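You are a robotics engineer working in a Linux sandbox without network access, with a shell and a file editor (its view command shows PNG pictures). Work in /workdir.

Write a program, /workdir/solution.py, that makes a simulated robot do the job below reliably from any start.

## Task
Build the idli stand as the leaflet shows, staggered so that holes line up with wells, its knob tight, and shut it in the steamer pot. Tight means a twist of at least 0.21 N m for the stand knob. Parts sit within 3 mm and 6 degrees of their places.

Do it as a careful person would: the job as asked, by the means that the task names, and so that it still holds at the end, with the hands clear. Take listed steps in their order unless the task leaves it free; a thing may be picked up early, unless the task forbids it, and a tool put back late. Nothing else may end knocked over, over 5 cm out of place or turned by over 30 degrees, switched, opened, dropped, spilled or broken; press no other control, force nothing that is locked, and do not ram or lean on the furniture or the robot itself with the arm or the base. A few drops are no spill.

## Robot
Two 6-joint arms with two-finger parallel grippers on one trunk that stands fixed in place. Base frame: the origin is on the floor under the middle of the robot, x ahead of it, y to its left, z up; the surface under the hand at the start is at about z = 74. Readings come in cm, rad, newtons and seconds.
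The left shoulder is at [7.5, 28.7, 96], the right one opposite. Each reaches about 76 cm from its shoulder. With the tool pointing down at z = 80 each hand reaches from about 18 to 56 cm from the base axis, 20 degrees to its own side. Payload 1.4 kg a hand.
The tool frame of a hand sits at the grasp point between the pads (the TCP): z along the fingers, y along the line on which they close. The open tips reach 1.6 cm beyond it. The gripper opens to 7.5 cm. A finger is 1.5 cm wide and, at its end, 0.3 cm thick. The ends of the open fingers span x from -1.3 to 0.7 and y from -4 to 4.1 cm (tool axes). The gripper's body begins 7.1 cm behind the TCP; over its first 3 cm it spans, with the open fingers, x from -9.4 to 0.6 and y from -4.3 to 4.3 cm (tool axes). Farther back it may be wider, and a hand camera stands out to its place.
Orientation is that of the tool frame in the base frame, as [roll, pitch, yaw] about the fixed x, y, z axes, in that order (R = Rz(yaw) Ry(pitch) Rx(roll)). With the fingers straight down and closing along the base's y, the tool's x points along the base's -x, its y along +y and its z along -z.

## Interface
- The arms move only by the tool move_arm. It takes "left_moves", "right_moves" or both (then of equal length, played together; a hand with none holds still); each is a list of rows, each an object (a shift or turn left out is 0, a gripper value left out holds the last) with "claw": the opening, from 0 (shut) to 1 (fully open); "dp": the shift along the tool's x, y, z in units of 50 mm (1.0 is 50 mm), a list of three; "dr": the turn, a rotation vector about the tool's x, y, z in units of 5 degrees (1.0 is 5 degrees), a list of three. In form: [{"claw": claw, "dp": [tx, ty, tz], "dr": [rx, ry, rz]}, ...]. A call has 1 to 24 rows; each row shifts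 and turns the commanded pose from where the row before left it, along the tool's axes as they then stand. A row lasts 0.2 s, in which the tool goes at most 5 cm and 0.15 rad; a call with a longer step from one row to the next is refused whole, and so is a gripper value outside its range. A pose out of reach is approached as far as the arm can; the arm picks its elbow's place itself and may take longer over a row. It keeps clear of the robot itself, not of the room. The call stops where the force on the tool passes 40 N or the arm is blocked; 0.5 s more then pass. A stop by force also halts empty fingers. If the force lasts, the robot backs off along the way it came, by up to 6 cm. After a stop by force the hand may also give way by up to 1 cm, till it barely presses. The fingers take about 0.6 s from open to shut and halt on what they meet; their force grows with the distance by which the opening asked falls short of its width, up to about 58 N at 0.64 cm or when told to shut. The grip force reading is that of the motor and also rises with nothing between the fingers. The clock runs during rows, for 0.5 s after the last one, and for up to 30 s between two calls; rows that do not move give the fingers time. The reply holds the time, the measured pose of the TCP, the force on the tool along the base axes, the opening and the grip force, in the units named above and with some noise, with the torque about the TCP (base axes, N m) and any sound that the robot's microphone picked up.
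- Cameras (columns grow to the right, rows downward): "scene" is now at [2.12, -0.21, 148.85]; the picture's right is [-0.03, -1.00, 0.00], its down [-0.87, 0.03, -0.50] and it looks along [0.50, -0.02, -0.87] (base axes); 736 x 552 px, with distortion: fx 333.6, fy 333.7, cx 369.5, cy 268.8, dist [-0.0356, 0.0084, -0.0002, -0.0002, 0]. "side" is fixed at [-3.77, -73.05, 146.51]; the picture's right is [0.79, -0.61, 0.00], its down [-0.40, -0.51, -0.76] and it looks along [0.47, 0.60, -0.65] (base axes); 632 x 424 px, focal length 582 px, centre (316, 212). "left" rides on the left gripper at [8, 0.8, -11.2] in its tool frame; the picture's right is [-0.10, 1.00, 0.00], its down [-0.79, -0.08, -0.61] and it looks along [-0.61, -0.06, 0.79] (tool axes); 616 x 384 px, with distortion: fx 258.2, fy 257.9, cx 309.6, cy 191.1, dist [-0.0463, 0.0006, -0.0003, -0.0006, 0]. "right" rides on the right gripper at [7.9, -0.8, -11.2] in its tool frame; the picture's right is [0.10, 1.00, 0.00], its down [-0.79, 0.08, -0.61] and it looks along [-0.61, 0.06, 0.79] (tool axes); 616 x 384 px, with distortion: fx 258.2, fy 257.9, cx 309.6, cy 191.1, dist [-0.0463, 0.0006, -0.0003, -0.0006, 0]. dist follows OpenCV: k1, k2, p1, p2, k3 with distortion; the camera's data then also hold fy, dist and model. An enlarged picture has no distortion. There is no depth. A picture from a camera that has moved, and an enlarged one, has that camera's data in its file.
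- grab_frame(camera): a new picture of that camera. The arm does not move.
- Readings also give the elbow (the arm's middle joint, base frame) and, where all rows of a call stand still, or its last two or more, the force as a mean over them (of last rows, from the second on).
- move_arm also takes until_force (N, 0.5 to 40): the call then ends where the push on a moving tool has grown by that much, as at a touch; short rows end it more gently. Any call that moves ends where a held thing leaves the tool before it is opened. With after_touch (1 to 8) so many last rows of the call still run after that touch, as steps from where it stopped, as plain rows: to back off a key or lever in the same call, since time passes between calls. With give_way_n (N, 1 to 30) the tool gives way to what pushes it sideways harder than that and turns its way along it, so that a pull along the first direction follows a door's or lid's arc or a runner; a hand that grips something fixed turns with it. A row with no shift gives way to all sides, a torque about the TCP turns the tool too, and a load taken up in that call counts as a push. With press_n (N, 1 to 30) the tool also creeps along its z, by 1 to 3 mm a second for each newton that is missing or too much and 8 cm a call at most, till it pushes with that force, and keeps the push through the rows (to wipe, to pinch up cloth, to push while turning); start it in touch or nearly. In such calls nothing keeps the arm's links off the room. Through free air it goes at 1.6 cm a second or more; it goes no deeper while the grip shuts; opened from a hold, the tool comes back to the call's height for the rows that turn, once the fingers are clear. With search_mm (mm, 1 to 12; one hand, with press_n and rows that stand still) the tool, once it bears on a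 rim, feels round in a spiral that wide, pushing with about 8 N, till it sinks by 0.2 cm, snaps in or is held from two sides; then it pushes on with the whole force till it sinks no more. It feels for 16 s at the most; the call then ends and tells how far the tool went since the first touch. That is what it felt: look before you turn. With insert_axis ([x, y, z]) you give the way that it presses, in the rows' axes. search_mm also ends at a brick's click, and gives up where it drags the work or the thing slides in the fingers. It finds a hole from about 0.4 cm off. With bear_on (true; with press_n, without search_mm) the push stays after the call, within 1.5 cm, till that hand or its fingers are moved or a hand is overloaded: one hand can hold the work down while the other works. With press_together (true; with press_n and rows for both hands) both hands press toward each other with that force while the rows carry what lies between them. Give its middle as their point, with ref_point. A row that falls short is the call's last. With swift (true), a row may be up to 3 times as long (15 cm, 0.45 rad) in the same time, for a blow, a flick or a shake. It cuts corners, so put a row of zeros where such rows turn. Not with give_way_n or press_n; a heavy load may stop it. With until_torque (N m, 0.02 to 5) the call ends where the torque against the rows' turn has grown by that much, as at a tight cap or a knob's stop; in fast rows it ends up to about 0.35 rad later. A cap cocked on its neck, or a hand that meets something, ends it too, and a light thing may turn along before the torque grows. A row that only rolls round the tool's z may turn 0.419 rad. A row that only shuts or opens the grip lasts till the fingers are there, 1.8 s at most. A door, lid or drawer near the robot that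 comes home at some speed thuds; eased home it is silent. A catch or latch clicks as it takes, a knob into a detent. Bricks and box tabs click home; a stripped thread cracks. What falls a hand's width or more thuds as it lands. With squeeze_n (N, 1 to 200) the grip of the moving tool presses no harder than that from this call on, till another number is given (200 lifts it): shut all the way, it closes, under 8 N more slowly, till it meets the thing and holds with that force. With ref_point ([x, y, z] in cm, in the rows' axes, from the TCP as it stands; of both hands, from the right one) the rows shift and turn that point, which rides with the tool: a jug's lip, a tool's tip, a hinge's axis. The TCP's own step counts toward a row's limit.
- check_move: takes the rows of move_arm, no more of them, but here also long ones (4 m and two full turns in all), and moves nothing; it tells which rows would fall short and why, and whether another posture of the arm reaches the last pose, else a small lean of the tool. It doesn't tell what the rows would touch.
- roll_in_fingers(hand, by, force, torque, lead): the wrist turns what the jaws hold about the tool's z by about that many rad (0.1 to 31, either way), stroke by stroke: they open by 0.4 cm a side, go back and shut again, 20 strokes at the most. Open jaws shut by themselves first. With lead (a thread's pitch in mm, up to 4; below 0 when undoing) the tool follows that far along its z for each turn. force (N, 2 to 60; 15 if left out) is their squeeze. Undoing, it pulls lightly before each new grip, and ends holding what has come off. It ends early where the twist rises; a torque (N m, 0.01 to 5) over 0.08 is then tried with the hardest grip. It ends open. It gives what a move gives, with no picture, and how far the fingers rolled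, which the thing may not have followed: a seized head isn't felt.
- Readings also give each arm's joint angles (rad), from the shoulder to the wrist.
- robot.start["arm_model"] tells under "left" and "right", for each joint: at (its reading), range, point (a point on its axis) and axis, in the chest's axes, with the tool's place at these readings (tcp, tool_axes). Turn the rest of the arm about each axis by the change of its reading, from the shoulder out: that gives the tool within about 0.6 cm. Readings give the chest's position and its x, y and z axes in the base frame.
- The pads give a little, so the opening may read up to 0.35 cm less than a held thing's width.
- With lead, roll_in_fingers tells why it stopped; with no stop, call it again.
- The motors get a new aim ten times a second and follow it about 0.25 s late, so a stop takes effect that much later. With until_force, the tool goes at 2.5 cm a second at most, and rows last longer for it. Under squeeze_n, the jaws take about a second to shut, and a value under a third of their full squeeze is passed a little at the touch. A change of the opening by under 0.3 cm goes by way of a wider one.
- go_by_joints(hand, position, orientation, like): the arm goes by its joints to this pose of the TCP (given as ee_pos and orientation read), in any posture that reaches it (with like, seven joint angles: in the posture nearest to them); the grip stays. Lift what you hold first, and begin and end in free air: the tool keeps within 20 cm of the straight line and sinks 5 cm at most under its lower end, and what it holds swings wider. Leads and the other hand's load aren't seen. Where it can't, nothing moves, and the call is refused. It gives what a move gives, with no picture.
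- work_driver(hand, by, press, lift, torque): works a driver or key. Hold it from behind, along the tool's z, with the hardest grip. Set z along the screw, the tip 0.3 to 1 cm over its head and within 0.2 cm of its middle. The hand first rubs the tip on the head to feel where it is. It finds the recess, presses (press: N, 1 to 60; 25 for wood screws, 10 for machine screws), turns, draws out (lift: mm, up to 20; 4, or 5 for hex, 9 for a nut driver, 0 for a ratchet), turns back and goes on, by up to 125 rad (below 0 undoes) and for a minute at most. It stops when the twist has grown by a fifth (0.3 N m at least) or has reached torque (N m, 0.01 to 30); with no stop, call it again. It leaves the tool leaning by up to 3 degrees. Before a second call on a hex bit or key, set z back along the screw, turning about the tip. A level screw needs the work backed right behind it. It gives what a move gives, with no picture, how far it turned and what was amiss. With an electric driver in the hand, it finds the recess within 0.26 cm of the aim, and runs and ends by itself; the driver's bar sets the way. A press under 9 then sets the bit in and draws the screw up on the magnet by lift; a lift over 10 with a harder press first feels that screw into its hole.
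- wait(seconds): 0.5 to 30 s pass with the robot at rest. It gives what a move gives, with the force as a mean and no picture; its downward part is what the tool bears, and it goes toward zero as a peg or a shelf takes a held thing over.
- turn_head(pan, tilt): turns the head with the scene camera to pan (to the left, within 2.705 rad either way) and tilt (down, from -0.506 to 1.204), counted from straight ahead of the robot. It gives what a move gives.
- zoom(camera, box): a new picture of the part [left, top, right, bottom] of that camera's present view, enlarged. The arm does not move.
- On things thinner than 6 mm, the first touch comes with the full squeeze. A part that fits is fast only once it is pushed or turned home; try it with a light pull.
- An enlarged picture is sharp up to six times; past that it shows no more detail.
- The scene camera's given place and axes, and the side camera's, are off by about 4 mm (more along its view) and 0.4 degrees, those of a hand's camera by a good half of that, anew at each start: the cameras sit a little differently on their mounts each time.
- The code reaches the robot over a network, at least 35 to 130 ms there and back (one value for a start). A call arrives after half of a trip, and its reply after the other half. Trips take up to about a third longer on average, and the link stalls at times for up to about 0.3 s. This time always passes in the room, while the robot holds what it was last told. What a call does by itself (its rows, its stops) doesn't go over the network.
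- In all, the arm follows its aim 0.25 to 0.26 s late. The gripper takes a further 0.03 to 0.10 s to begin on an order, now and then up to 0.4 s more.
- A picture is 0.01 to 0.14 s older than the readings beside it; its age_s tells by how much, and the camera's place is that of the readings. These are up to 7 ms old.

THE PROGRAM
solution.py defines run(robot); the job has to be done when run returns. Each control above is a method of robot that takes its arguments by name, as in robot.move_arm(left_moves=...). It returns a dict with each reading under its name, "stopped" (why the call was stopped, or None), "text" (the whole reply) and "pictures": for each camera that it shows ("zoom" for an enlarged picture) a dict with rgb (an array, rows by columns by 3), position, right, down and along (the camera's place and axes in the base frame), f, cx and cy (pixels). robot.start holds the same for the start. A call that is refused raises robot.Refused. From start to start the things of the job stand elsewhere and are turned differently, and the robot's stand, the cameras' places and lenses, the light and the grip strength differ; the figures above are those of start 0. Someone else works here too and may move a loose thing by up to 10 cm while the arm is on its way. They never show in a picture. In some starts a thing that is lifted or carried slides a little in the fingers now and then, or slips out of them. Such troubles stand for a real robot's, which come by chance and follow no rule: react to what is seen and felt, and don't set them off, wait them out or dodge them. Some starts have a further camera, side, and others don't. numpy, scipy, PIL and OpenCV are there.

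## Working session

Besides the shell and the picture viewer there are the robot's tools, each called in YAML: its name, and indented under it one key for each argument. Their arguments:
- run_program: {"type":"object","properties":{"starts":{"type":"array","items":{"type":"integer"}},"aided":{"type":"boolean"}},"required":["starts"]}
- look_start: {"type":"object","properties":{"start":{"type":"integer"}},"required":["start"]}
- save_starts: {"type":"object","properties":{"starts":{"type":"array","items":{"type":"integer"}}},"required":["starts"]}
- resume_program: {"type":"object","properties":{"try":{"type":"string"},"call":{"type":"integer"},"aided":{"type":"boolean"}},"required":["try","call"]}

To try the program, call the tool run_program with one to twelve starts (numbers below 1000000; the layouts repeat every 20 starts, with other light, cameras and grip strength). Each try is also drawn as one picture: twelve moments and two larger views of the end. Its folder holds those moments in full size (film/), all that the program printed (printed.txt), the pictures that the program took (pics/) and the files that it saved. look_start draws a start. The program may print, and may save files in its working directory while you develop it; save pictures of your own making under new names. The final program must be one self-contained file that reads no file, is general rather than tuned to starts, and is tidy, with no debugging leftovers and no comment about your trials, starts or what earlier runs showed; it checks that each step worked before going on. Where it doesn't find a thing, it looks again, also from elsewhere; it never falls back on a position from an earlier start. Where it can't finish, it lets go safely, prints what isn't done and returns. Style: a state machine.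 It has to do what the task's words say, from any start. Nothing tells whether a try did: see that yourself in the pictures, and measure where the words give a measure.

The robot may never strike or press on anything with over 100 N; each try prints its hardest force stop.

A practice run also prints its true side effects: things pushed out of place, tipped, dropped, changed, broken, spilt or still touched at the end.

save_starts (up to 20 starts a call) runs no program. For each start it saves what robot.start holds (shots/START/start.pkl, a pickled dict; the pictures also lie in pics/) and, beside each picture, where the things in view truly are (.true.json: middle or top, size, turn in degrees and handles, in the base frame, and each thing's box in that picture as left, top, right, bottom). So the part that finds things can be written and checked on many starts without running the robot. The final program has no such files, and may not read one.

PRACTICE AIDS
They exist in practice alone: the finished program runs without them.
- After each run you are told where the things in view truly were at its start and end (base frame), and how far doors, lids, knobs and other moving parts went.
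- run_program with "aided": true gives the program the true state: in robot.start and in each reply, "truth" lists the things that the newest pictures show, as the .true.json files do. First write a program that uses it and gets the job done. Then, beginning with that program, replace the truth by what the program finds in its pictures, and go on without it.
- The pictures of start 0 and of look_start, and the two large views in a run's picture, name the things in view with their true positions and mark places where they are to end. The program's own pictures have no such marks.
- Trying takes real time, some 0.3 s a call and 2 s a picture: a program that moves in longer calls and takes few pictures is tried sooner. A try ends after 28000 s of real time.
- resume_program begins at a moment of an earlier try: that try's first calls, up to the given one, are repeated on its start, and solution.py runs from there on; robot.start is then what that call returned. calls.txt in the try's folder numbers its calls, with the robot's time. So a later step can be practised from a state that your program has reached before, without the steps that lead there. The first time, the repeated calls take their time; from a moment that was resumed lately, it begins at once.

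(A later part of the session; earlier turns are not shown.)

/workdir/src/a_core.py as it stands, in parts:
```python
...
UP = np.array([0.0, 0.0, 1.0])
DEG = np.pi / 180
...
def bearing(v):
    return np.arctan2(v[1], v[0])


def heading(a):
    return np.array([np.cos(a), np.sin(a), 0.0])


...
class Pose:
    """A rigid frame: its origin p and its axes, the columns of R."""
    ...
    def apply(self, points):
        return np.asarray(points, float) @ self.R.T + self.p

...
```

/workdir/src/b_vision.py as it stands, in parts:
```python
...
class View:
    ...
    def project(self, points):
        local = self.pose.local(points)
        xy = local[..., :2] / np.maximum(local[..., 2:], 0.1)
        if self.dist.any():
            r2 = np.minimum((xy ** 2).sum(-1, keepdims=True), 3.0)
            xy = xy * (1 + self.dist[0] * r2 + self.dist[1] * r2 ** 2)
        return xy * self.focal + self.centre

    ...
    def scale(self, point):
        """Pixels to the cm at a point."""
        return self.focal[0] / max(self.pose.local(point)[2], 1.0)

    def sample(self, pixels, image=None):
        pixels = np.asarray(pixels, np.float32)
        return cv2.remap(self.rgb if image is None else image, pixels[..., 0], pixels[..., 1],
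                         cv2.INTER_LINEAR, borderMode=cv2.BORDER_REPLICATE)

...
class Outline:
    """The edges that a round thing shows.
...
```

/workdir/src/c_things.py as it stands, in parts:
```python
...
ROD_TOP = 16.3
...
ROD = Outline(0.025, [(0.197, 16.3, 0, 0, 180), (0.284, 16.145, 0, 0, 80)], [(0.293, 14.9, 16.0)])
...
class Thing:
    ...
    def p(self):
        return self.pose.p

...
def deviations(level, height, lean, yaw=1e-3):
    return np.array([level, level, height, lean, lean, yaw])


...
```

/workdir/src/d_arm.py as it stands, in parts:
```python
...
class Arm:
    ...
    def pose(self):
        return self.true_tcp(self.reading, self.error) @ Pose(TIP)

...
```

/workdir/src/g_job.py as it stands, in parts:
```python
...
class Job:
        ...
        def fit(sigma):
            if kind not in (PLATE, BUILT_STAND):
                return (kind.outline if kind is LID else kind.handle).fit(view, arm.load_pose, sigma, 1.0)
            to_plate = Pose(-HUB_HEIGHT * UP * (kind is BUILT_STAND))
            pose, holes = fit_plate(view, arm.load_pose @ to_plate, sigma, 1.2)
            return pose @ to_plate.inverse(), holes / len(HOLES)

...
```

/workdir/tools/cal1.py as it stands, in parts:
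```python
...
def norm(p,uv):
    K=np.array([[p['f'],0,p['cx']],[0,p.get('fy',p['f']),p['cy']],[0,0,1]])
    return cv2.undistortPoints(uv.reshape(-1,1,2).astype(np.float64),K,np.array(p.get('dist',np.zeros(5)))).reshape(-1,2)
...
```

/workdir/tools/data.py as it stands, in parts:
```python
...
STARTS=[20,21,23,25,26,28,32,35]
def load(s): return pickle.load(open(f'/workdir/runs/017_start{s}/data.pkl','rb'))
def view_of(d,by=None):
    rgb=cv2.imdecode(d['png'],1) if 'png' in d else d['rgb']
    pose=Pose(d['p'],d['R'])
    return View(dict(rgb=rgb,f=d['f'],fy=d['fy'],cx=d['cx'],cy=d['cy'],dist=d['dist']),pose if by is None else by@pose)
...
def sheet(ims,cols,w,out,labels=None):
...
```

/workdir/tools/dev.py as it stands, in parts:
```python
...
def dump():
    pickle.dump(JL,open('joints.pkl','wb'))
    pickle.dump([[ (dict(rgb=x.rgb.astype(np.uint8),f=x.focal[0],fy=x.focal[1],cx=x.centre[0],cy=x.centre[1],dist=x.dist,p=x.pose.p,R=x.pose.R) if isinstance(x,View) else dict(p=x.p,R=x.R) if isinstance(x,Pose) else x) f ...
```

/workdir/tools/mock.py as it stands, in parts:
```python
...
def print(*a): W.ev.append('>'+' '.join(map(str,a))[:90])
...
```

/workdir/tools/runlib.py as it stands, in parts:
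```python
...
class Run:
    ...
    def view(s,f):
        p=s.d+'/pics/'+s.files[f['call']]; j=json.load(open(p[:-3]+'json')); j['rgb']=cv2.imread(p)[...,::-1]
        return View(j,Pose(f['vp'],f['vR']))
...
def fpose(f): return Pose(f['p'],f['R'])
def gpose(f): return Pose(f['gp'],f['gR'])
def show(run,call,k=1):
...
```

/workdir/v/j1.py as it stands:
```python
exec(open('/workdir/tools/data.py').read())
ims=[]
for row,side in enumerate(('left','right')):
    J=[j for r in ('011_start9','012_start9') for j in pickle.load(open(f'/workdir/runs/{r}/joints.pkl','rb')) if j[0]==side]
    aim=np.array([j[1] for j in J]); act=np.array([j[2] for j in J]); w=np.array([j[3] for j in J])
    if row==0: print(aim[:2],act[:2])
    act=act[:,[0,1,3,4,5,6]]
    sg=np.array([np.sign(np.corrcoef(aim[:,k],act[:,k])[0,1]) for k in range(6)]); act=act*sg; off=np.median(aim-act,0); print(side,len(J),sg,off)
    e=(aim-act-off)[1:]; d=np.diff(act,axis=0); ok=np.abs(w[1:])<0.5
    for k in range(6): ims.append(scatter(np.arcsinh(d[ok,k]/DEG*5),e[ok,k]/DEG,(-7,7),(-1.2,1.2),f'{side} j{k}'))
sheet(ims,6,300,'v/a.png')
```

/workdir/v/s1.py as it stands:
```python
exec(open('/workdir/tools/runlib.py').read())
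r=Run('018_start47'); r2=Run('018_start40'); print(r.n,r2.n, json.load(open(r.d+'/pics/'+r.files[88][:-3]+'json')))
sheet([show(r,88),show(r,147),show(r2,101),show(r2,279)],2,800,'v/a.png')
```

View /workdir/v/a.png

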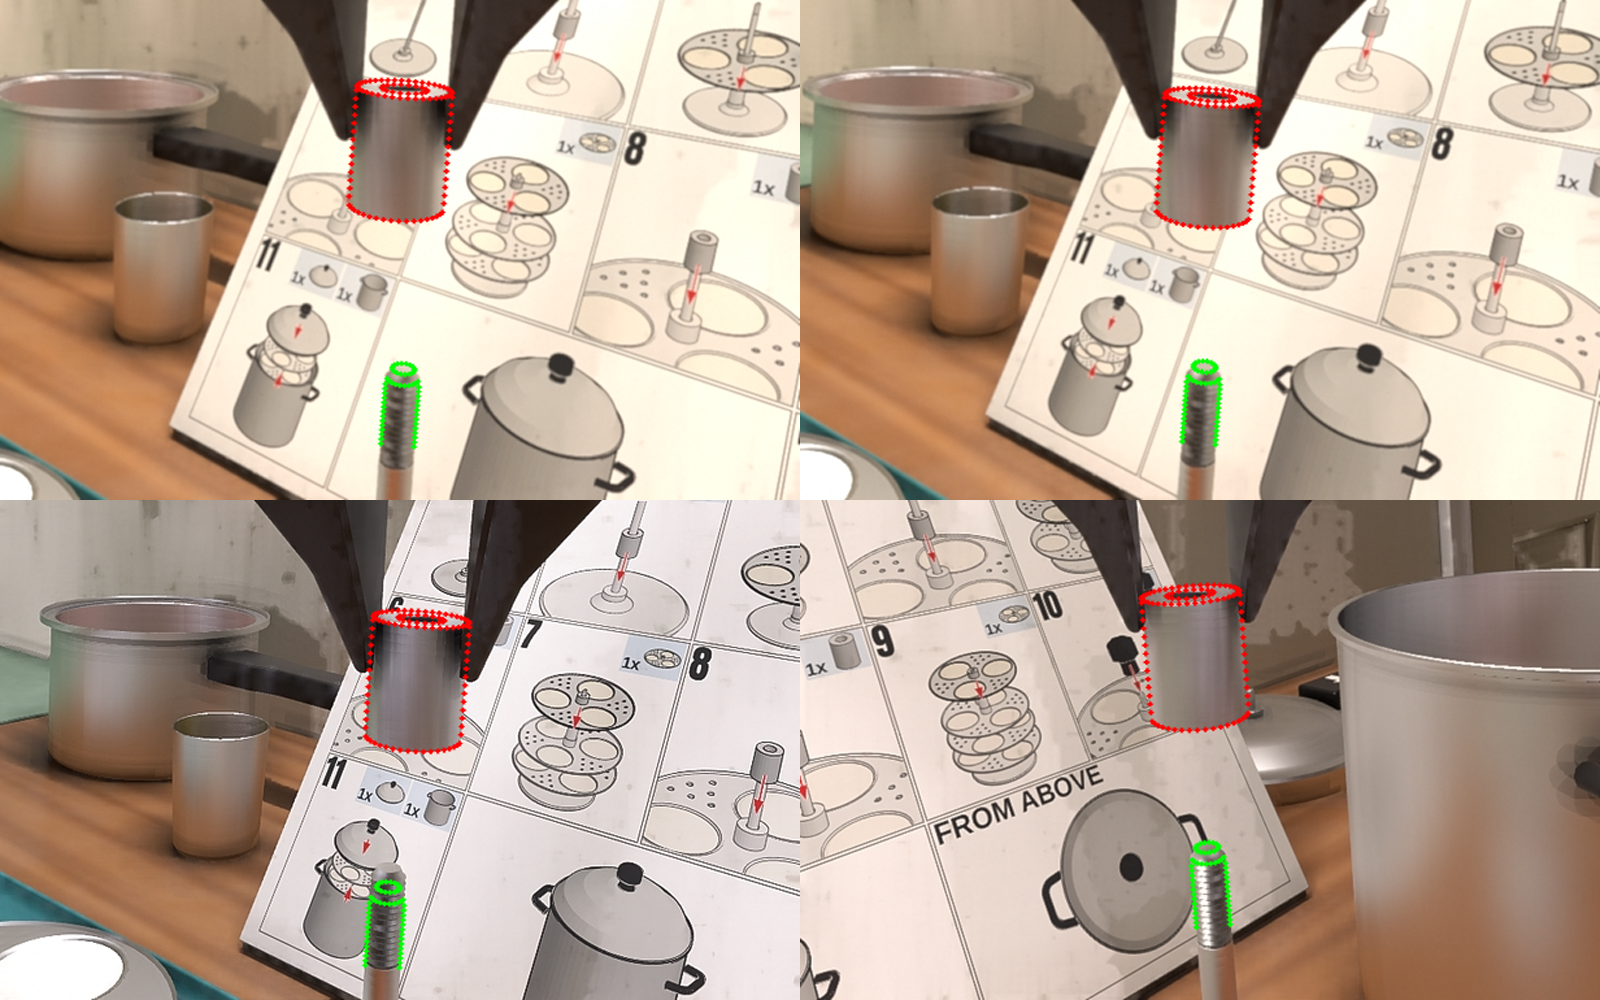

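```bash
cd /workdir; ls runs/*/joints.pkl; sed -i "s/for r in ('011_start9','012_start9') for j in pickle.load(open(f'\/workdir\/runs\/{r}\/joints.pkl','rb'))/for r in glob.glob('runs\/*\/joints.pkl') for j in pickle.load(open(r,'rb'))/" v/j1.py; python3 v/j1.py
```

```text
runs/012_start9/joints.pkl
runs/013_start9/joints.pkl
runs/014_start9/joints.pkl
runs/015_start9/joints.pkl
runs/016_start9/joints.pkl
[[-0.26 -0.29  1.95  0.96 -0.13 -0.23]
 [ 1.01 -0.19  1.83  1.14  0.05  0.13]] [[ 0.27 -0.29  0.    1.96  0.96  1.71  0.24]
 [-1.01 -0.19  0.    1.84  1.13  1.52 -0.13]]
left 161 [-1.  1.  1.  1. -1. -1.] [ 0.   -0.   -0.    0.    1.57  0.  ]
right 136 [1. 1. 1. 1. 1. 1.] [ 0.    0.    0.   -0.   -1.57  0.  ]
```

View /workdir/v/a.png

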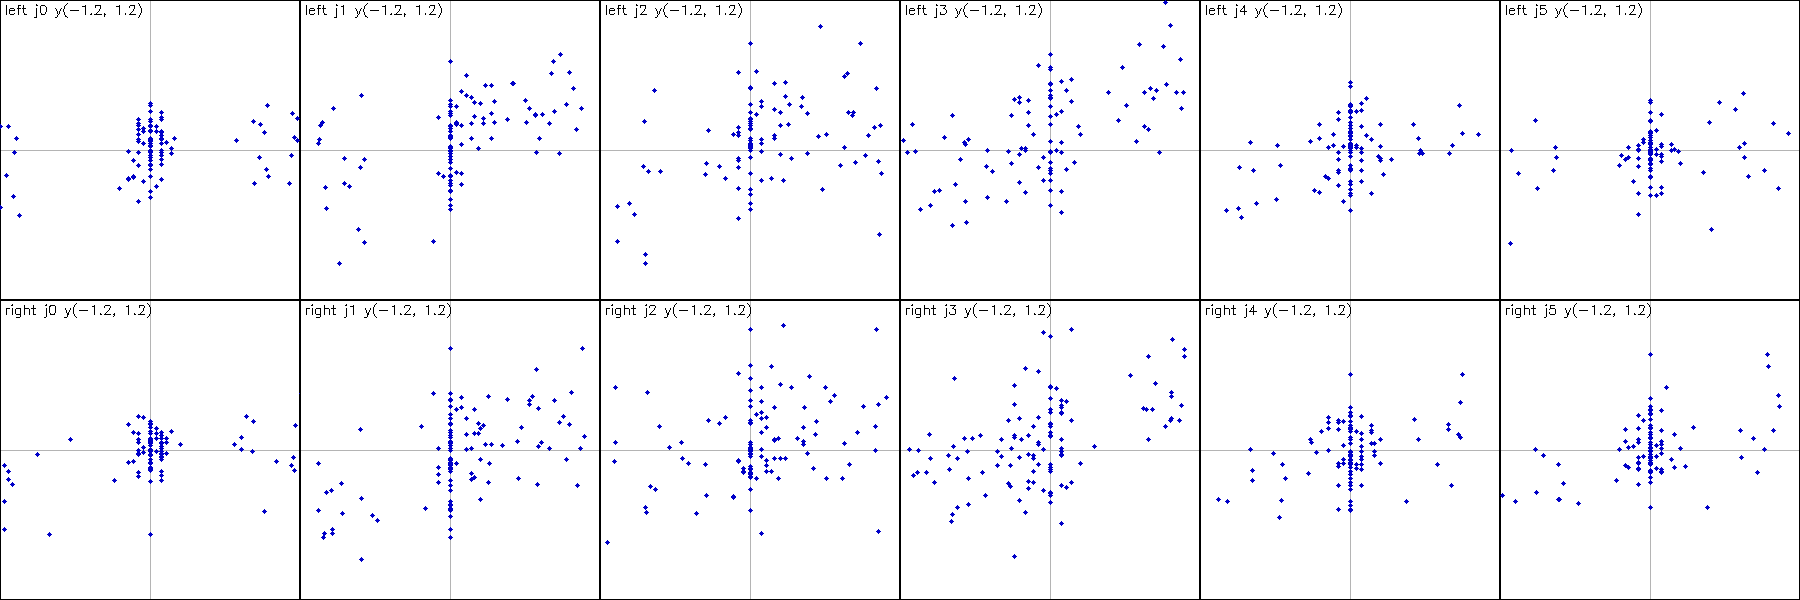

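```bash
cd /workdir; cat > v/s2.py <<'EOF'
exec(open('/workdir/tools/runlib.py').read())
ims=[];lab=[]
def cut(v,p):
    c=v.project(p); s=v.scale(p); k=110/s; sg=-1 if v.pose.R[2,1]>0 else 1
    M=np.array([[sg*k,0,100-sg*k*c[0]],[0,sg*k,90-sg*k*c[1]]]); return cv2.warpAffine(v.rgb,M,(200,420),flags=cv2.INTER_CUBIC)
for n in (40,42,47):
    r=Run(f'018_start{n}')
    for f in [f for f in r.fits if f['tag']=='ROD'][:3]: ims.append(cut(r.view(f),fpose(f).apply(ROD_TOP*UP))); lab.append(f"{n} {f['call']}")
for s in STARTS:
    for d in [d for d in load(s) if d['tag']=='near' and d['kind']=='stand'][:2]:
        v=view_of(d); p,sh=ROD.fit(v,Pose(d['at']),deviations(.3,.3,.002),1.0); ims.append(cut(v,p.apply(ROD_TOP*UP))); lab.append(f"{s} t{d['tilt']/DEG:.0f}")
sheet(ims[:18],9,200,'v/a.png',lab)
r=Run('018_start42'); r2=Run('018_start47'); sheet([show(r,155),show(r,223),show(r2,229),show(r,116)],2,800,'v/b.png')
EOF
python3 v/s2.py
```

```text
(no output)
```

View /workdir/v/a.png

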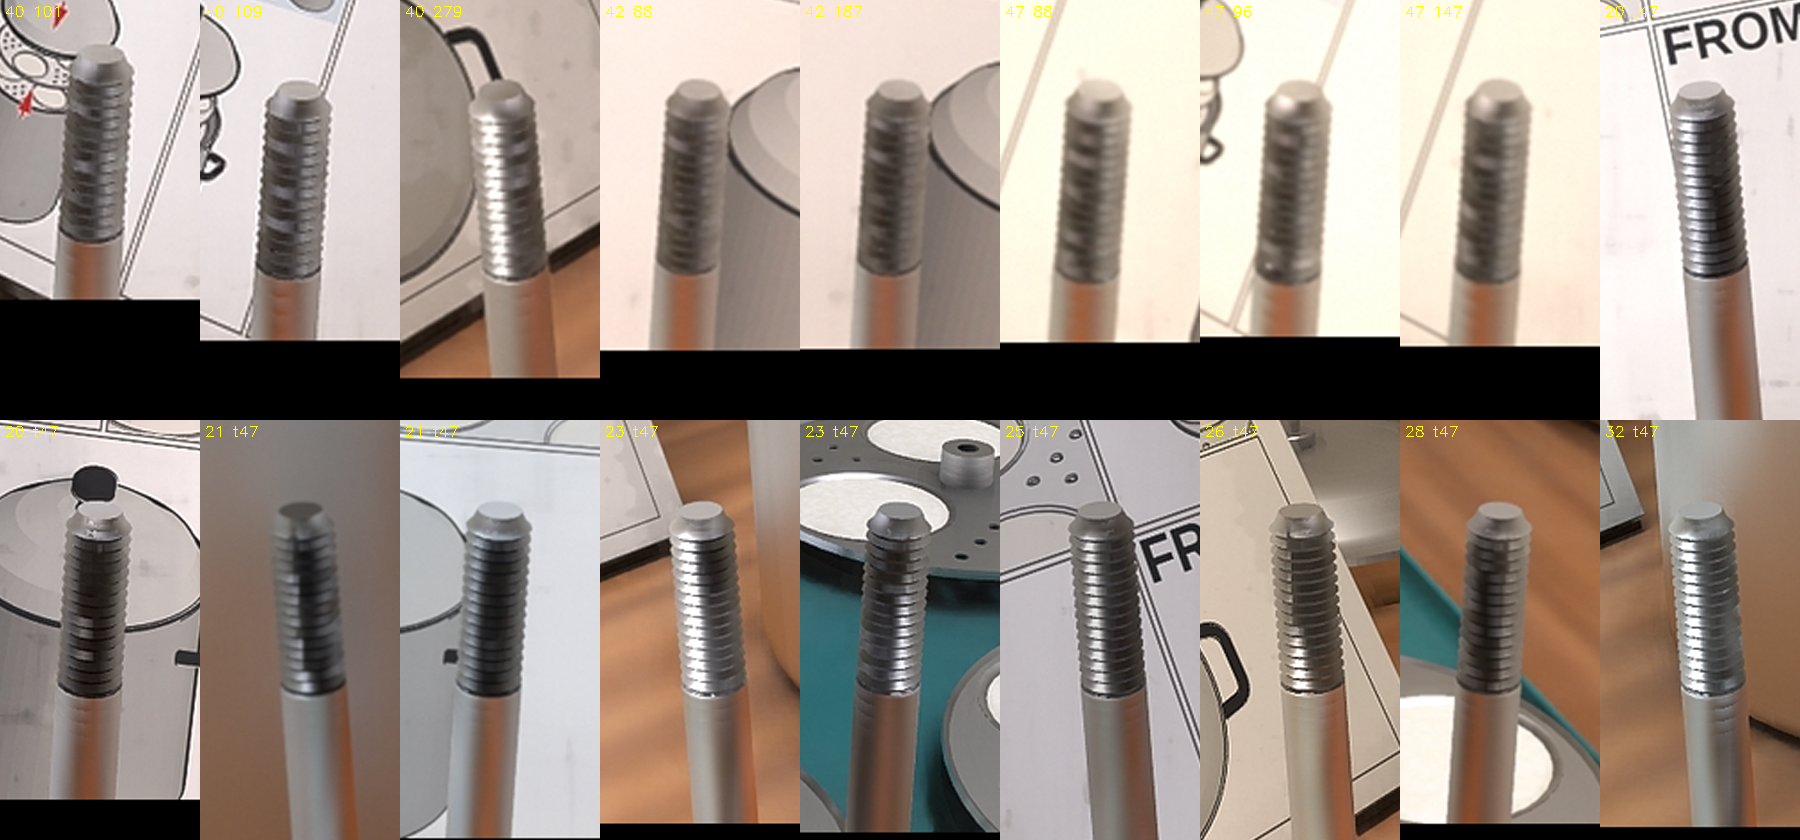

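View /workdir/v/b.png

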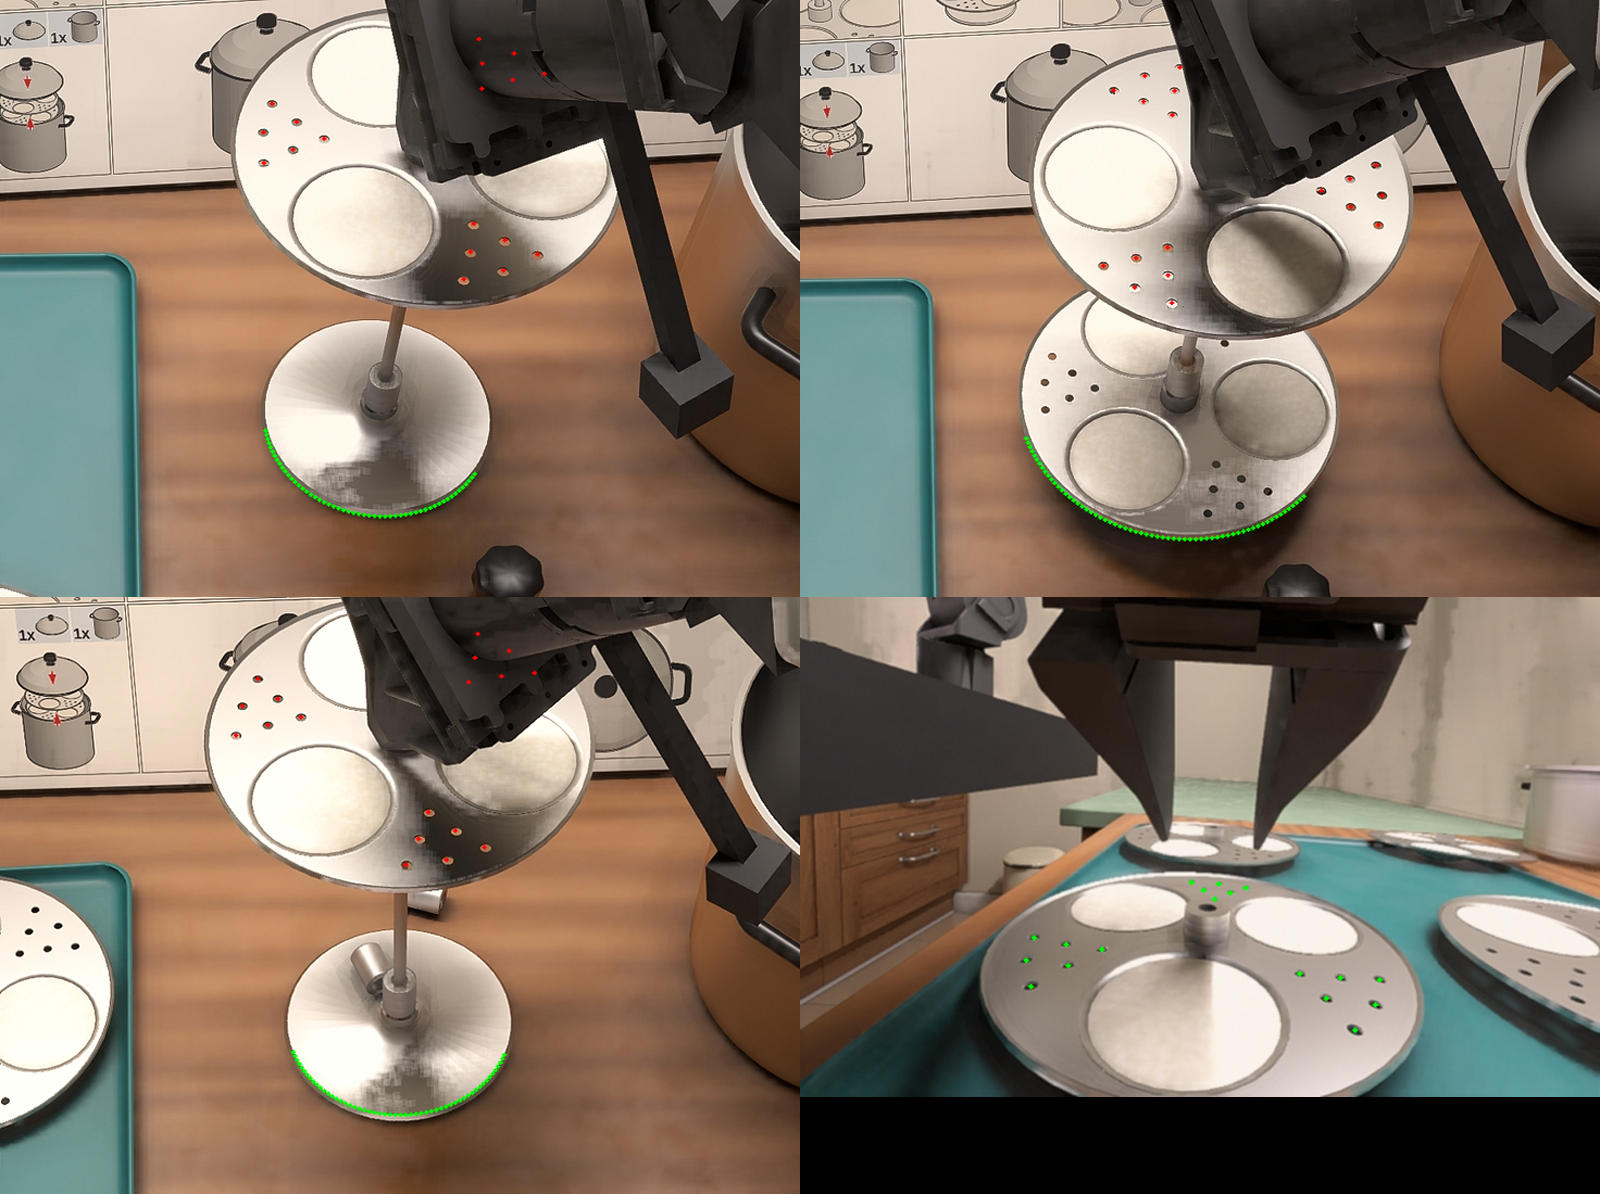

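```bash
cd /workdir; cat > v/s3.py <<'EOF'
exec(open('/workdir/tools/runlib.py').read())
V=[]
for n in (40,42,47):
    r=Run(f'018_start{n}')
    for f in [f for f in r.fits if f['tag']=='ROD']: V.append((f"{n}/{f['call']}",r.view(f),gpose(f)))
for s in STARTS:
    for d in [d for d in load(s) if d['tag'] in('near','hover') and d['kind']=='stand']: V.append((f"{s}{d['tag'][0]}",view_of(d),Pose(d['at'])))
pickle.dump(V,open('v/rodviews.pkl','wb'))
# intensity profile along the rod's axis side, to locate tip and thread end
ims=[]
for name,v,g in V[:24]:
    p,sh=ROD.fit(v,g,deviations(.3,.3,.002),1.0); eye=v.pose.p-p.p; near=heading(bearing(eye)); side=np.cross(UP,near)
    z=np.linspace(14.0,16.6,520); pts=p.p+z[:,None,None]*UP+(0.29*np.cos(np.linspace(-1.2,1.2,60))[None,:,None]*near+0.29*np.sin(np.linspace(-1.2,1.2,60))[None,:,None]*side)
    ims.append(v.sample(v.project(pts))[::-1])
sheet(ims,24,60,'v/a.png'); print(len(V),[n for n,_,_ in V[:24]])
EOF
python3 v/s3.py
```

```text
36 ['40/101', '40/109', '40/279', '42/88', '42/187', '47/88', '47/96', '47/147', '47/155', '47/192', '20h', '20n', '20h', '20n', '21h', '21n', '21h', '21n', '23h', '23n', '23h', '23n', '25h', '25n']
```

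View /workdir/v/a.png

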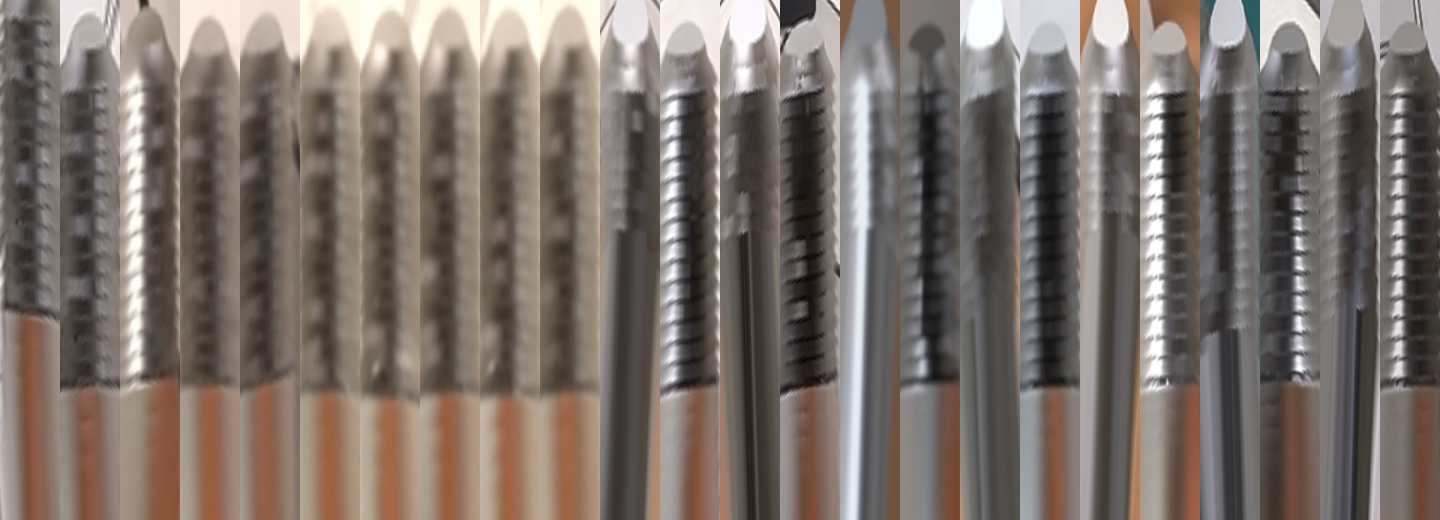

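```bash
cd /workdir; cat > v/s4.py <<'EOF'
exec(open('/workdir/tools/runlib.py').read())
V=[x for x in pickle.load(open('v/rodviews.pkl','rb')) if not x[0].endswith('h')]
O={'old':ROD,
 'end':Outline(0.025, [(0.197, 16.3, 0, 0, 180), (0.284, 16.145, 0, 0, 80),(0.29,14.68,0,0,70)], [(0.293, 14.9, 16.0)]),
 'end2':Outline(0.025, [(0.197, 16.3, 0, 0, 180), (0.284, 16.145, 0, 0, 80),(0.29,14.68,0,0,70),(0.29,14.68,0,5,65)], [(0.293, 14.0, 16.1)]),
 'end3':Outline(0.025, [(0.197, 16.3, 0, 0, 180),(0.197, 16.3, 0, 90, 180),(0.29,14.68,0,0,70),(0.29,14.68,0,5,65)], [(0.293, 14.0, 16.1)])}
for name,v,g in V:
    tip=g.p+ROD_TOP*UP; ray=tip-v.pose.p; ray/=np.linalg.norm(ray); lat=np.cross(UP,ray); lat/=np.linalg.norm(lat); up=np.cross(ray,lat); out=[]
    for k,o in O.items():
        p,sh=o.fit(v,g,deviations(.6,.6,.002),1.0); d=p.p-g.p; out.append('%5.2f %5.2f %5.2f (%.2f)'%(d@ray,d@lat,d@up,sh))
    print('%-7s'%name,' | '.join(out))
EOF
python3 v/s4.py
```

```text
40/101   0.46  0.09 -0.64 (0.67) |  0.18  0.06 -0.32 (0.69) |  0.17  0.04 -0.32 (0.79) |  0.15  0.04 -0.32 (0.83)
40/109   0.46  0.01 -0.32 (0.76) |  0.21  0.01 -0.32 (0.79) |  0.19 -0.06 -0.33 (0.84) |  0.15 -0.05 -0.32 (0.88)
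40/279   0.42  0.06  0.03 (0.74) |  0.26  0.06  0.02 (0.79) |  0.22  0.05  0.02 (0.74) |  0.22  0.06  0.02 (0.77)
42/88    0.14 -0.22 -0.22 (0.78) |  0.28 -0.25 -0.22 (0.81) |  0.28 -0.24 -0.21 (0.86) |  0.24 -0.25 -0.21 (0.93)
42/187   0.19 -0.22 -0.20 (0.80) |  0.25 -0.21 -0.20 (0.81) |  0.24 -0.21 -0.20 (0.83) |  0.23 -0.21 -0.20 (0.91)
47/88    0.86 -0.28 -0.42 (0.78) |  0.40 -0.23 -0.42 (0.73) |  0.38 -0.27 -0.43 (0.82) |  0.33 -0.29 -0.42 (0.86)
47/96    0.76  0.08 -0.47 (0.76) |  0.19  0.09 -0.47 (0.73) |  0.13  0.09 -0.47 (0.71) |  0.10  0.09 -0.46 (0.77)
47/147   0.88 -0.29 -0.39 (0.76) |  0.41 -0.26 -0.39 (0.77) |  0.39 -0.27 -0.39 (0.82) |  0.36 -0.29 -0.39 (0.91)
47/155   1.00 -0.18 -0.37 (0.74) |  0.45 -0.14 -0.37 (0.69) |  0.43 -0.17 -0.37 (0.79) |  0.42 -0.17 -0.37 (0.84)
47/192   0.90  0.01 -0.39 (0.76) |  0.46  0.02 -0.40 (0.71) |  0.40 -0.01 -0.41 (0.83) |  0.38 -0.02 -0.40 (0.90)
20n      0.29 -0.01  0.21 (0.85) |  0.15 -0.01  0.21 (0.84) |  0.13 -0.05  0.20 (0.89) |  0.10 -0.03  0.20 (0.90)
20n      0.21 -0.10 -0.55 (0.76) |  0.12 -0.08 -0.55 (0.77) |  0.12 -0.12 -0.55 (0.77) |  0.08 -0.12 -0.54 (0.82)
21n      0.56 -0.29  0.04 (0.87) |  0.57 -0.30  0.04 (0.87) |  0.54 -0.28  0.04 (0.83) |  0.53 -0.30  0.04 (0.90)
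21n      0.45 -0.13 -0.27 (0.83) |  0.38 -0.13 -0.27 (0.82) |  0.37 -0.16 -0.27 (0.86) |  0.33 -0.16 -0.27 (0.84)
23n      0.12 -0.30 -0.20 (0.89) |  0.16 -0.30 -0.20 (0.85) |  0.16 -0.32 -0.19 (0.86) |  0.14 -0.32 -0.19 (0.85)
23n      0.02  0.05 -0.25 (0.83) |  0.08  0.05 -0.25 (0.79) |  0.06  0.04 -0.24 (0.78) |  0.08  0.02 -0.24 (0.82)
25n      0.47 -0.22  0.02 (0.80) |  0.40 -0.22  0.02 (0.82) |  0.37 -0.25  0.02 (0.85) |  0.34 -0.26  0.02 (0.83)
26n      0.46 -0.07  0.24 (0.69) |  0.44 -0.08  0.24 (0.69) |  0.41 -0.08  0.24 (0.78) |  0.39 -0.09  0.24 (0.76)
28n      0.26  0.13 -0.29 (0.87) |  0.31  0.14 -0.29 (0.89) |  0.31  0.13 -0.29 (0.89) |  0.27  0.12 -0.29 (0.88)
32n      0.23 -0.21 -0.24 (0.80) |  0.26 -0.20 -0.24 (0.77) |  0.24 -0.26 -0.23 (0.85) |  0.20 -0.26 -0.23 (0.80)
32n      0.30  0.04 -0.12 (0.67) |  0.05  0.04 -0.12 (0.66) |  0.00  0.02 -0.12 (0.66) |  0.01  0.00 -0.12 (0.69)
35n      0.26 -0.33  0.00 (0.85) |  0.30 -0.34  0.00 (0.89) |  0.29 -0.31  0.01 (0.85) |  0.24 -0.31  0.00 (0.85)
```

```bash
cd /workdir; ls; wc -l src/*; cat tools/build.sh; cat src/a_core.py
```

```text
pics
runs
shots
solution.py
src
start0
tools
v
  152 src/a_core.py
  280 src/b_vision.py
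  109 src/c_things.py
  237 src/d_arm.py
  239 src/e_plan.py
  217 src/f_scene.py
  599 src/g_job.py
 1833 total
#!/bin/bash
cd /workdir; cat src/*.py "$@" > solution.py; python3 -m py_compile solution.py && rm -rf __pycache__
"""Builds an idli stand as its leaflet shows and shuts it in the steamer pot.

Lengths are in cm and angles in rad. The world frame is the robot's base frame as the head
camera sees it, levelled on the plates that lie on the tray.
"""
import contextlib
import itertools
import time

import cv2
import numpy as np
from scipy.optimize import least_squares
from scipy.spatial import cKDTree
from scipy.spatial.transform import Rotation

UP = np.array([0.0, 0.0, 1.0])
DEG = np.pi / 180
TABLE = 74.0
TRAY_FLOOR = 0.4


class Trouble(Exception):
    """A step did not work; the state machine looks again and may try it anew."""


# ---------------------------------------------------------------- geometry

def rot_x(a):
    c, s = np.cos(a), np.sin(a)
    return np.array([[1.0, 0, 0], [0, c, -s], [0, s, c]])


def rot_y(a):
    c, s = np.cos(a), np.sin(a)
    return np.array([[c, 0, s], [0, 1.0, 0], [-s, 0, c]])


def rot_z(a):
    c, s = np.cos(a), np.sin(a)
    return np.array([[c, -s, 0], [s, c, 0], [0, 0, 1.0]])


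def from_rotvec(v):
    return cv2.Rodrigues(np.asarray(v, float))[0]


def to_rotvec(m):
    return Rotation.from_matrix(m).as_rotvec()


def wrap(a, period=2 * np.pi):
    return (a + period / 2) % period - period / 2


def flat(v):
    """Length of the level part of a vector."""
    v = np.asarray(v)
    return np.hypot(v[..., 0], v[..., 1])


def bearing(v):
    return np.arctan2(v[1], v[0])


def heading(a):
    return np.array([np.cos(a), np.sin(a), 0.0])


def ring(radius, z, count=12):
    angles = np.arange(count) * 2 * np.pi / count
    return np.column_stack([radius * np.cos(angles), radius * np.sin(angles), np.full(count, float(z))])


class Pose:
    """A rigid frame: its origin p and its axes, the columns of R."""

    def __init__(self, p, R=None):
        self.p = np.array(p, float)
        self.R = np.eye(3) if R is None else np.array(R, float)

    def __matmul__(self, other):
        return Pose(self.p + self.R @ other.p, self.R @ other.R)

    def inverse(self):
        return Pose(-self.R.T @ self.p, self.R.T)

    def apply(self, points):
        return np.asarray(points, float) @ self.R.T + self.p

    def local(self, points):
        return (np.asarray(points, float) - self.p) @ self.R

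    def shifted(self, by):
        return Pose(self.p + by, self.R)

    def nudged(self, twist):
        """Shifted by twist[:3] and turned about its origin by twist[3:], along the world's axes."""
        return Pose(self.p + twist[:3], from_rotvec(twist[3:]) @ self.R)

    def twist_from(self, other):
        return np.r_[self.p - other.p, to_rotvec(self.R @ other.R.T)]

    @property
    def yaw(self):
        return np.arctan2(self.R[1, 0] - self.R[0, 1], self.R[0, 0] + self.R[1, 1])

    @property
    def lean(self):
        return np.arccos(np.clip(self.R[2, 2], -1, 1))


def hand_axes(azimuth, tilt):
    """Tool axes with the fingers closing level and leaning from straight down toward an azimuth."""
    return rot_z(azimuth) @ rot_y(np.pi - tilt)


# ---------------------------------------------------------------- kinematics

UPPER_ARM = 26.4
FOREARM = np.array([-6.0, 0.0, 24.5])
WRIST_LINK = 7.4
WRIST_TO_TCP = np.array([4.41, 0.0, 16.63])
JOINT_LOW = np.array([-2.58, -1.535, 0.45, -1.535, -1.535, -2.059])
JOINT_HIGH = np.array([2.58, 2.059, 3.054, 1.535, 1.535, 2.059])


def arm_frames(base, q):
    """Frames of the shoulder, the elbow, the two wrist joints and the TCP."""
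    shoulder = Pose(base + 2.0 * heading(q[0]), rot_z(q[0]) @ rot_y(q[1]))
    elbow = Pose(shoulder.p + UPPER_ARM * shoulder.R[:, 2], shoulder.R @ rot_y(q[2]))
    pitch = Pose(elbow.apply(FOREARM), elbow.R @ rot_y(q[3]))
    wrist = Pose(pitch.p + WRIST_LINK * pitch.R[:, 2], pitch.R @ rot_x(q[4]) @ rot_z(q[5]))
    return shoulder, elbow, pitch, wrist, Pose(wrist.apply(WRIST_TO_TCP), wrist.R)


def arm_joints(base, tcp):
    """Joint angles for a pose of the TCP; out of reach the arm comes out stretched."""
    wrist = tcp.apply(-WRIST_TO_TCP) - base
    swing = bearing(wrist)
    m = rot_z(-swing) @ tcp.R
    pitch = np.arctan2(m[0, 2], m[2, 2]) % (2 * np.pi)
    out = flat(wrist) - 2.0 - WRIST_LINK * np.sin(pitch)
    up = wrist[2] - WRIST_LINK * np.cos(pitch)
    fore = np.hypot(FOREARM[0], FOREARM[2])
    cos_bend = (out ** 2 + up ** 2 - UPPER_ARM ** 2 - fore ** 2) / (2 * UPPER_ARM * fore)
    bend = np.arccos(np.clip(cos_bend, -1, 1))
    lift = np.arctan2(out, up) - np.arctan2(fore * np.sin(bend), UPPER_ARM + fore * np.cos(bend))
    elbow = bend - np.arctan2(FOREARM[0], FOREARM[2])
    return np.array([swing, lift, elbow, pitch - lift - elbow,
                     -np.arcsin(np.clip(m[1, 2], -1, 1)), np.arctan2(m[1, 0], m[1, 1])])
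```

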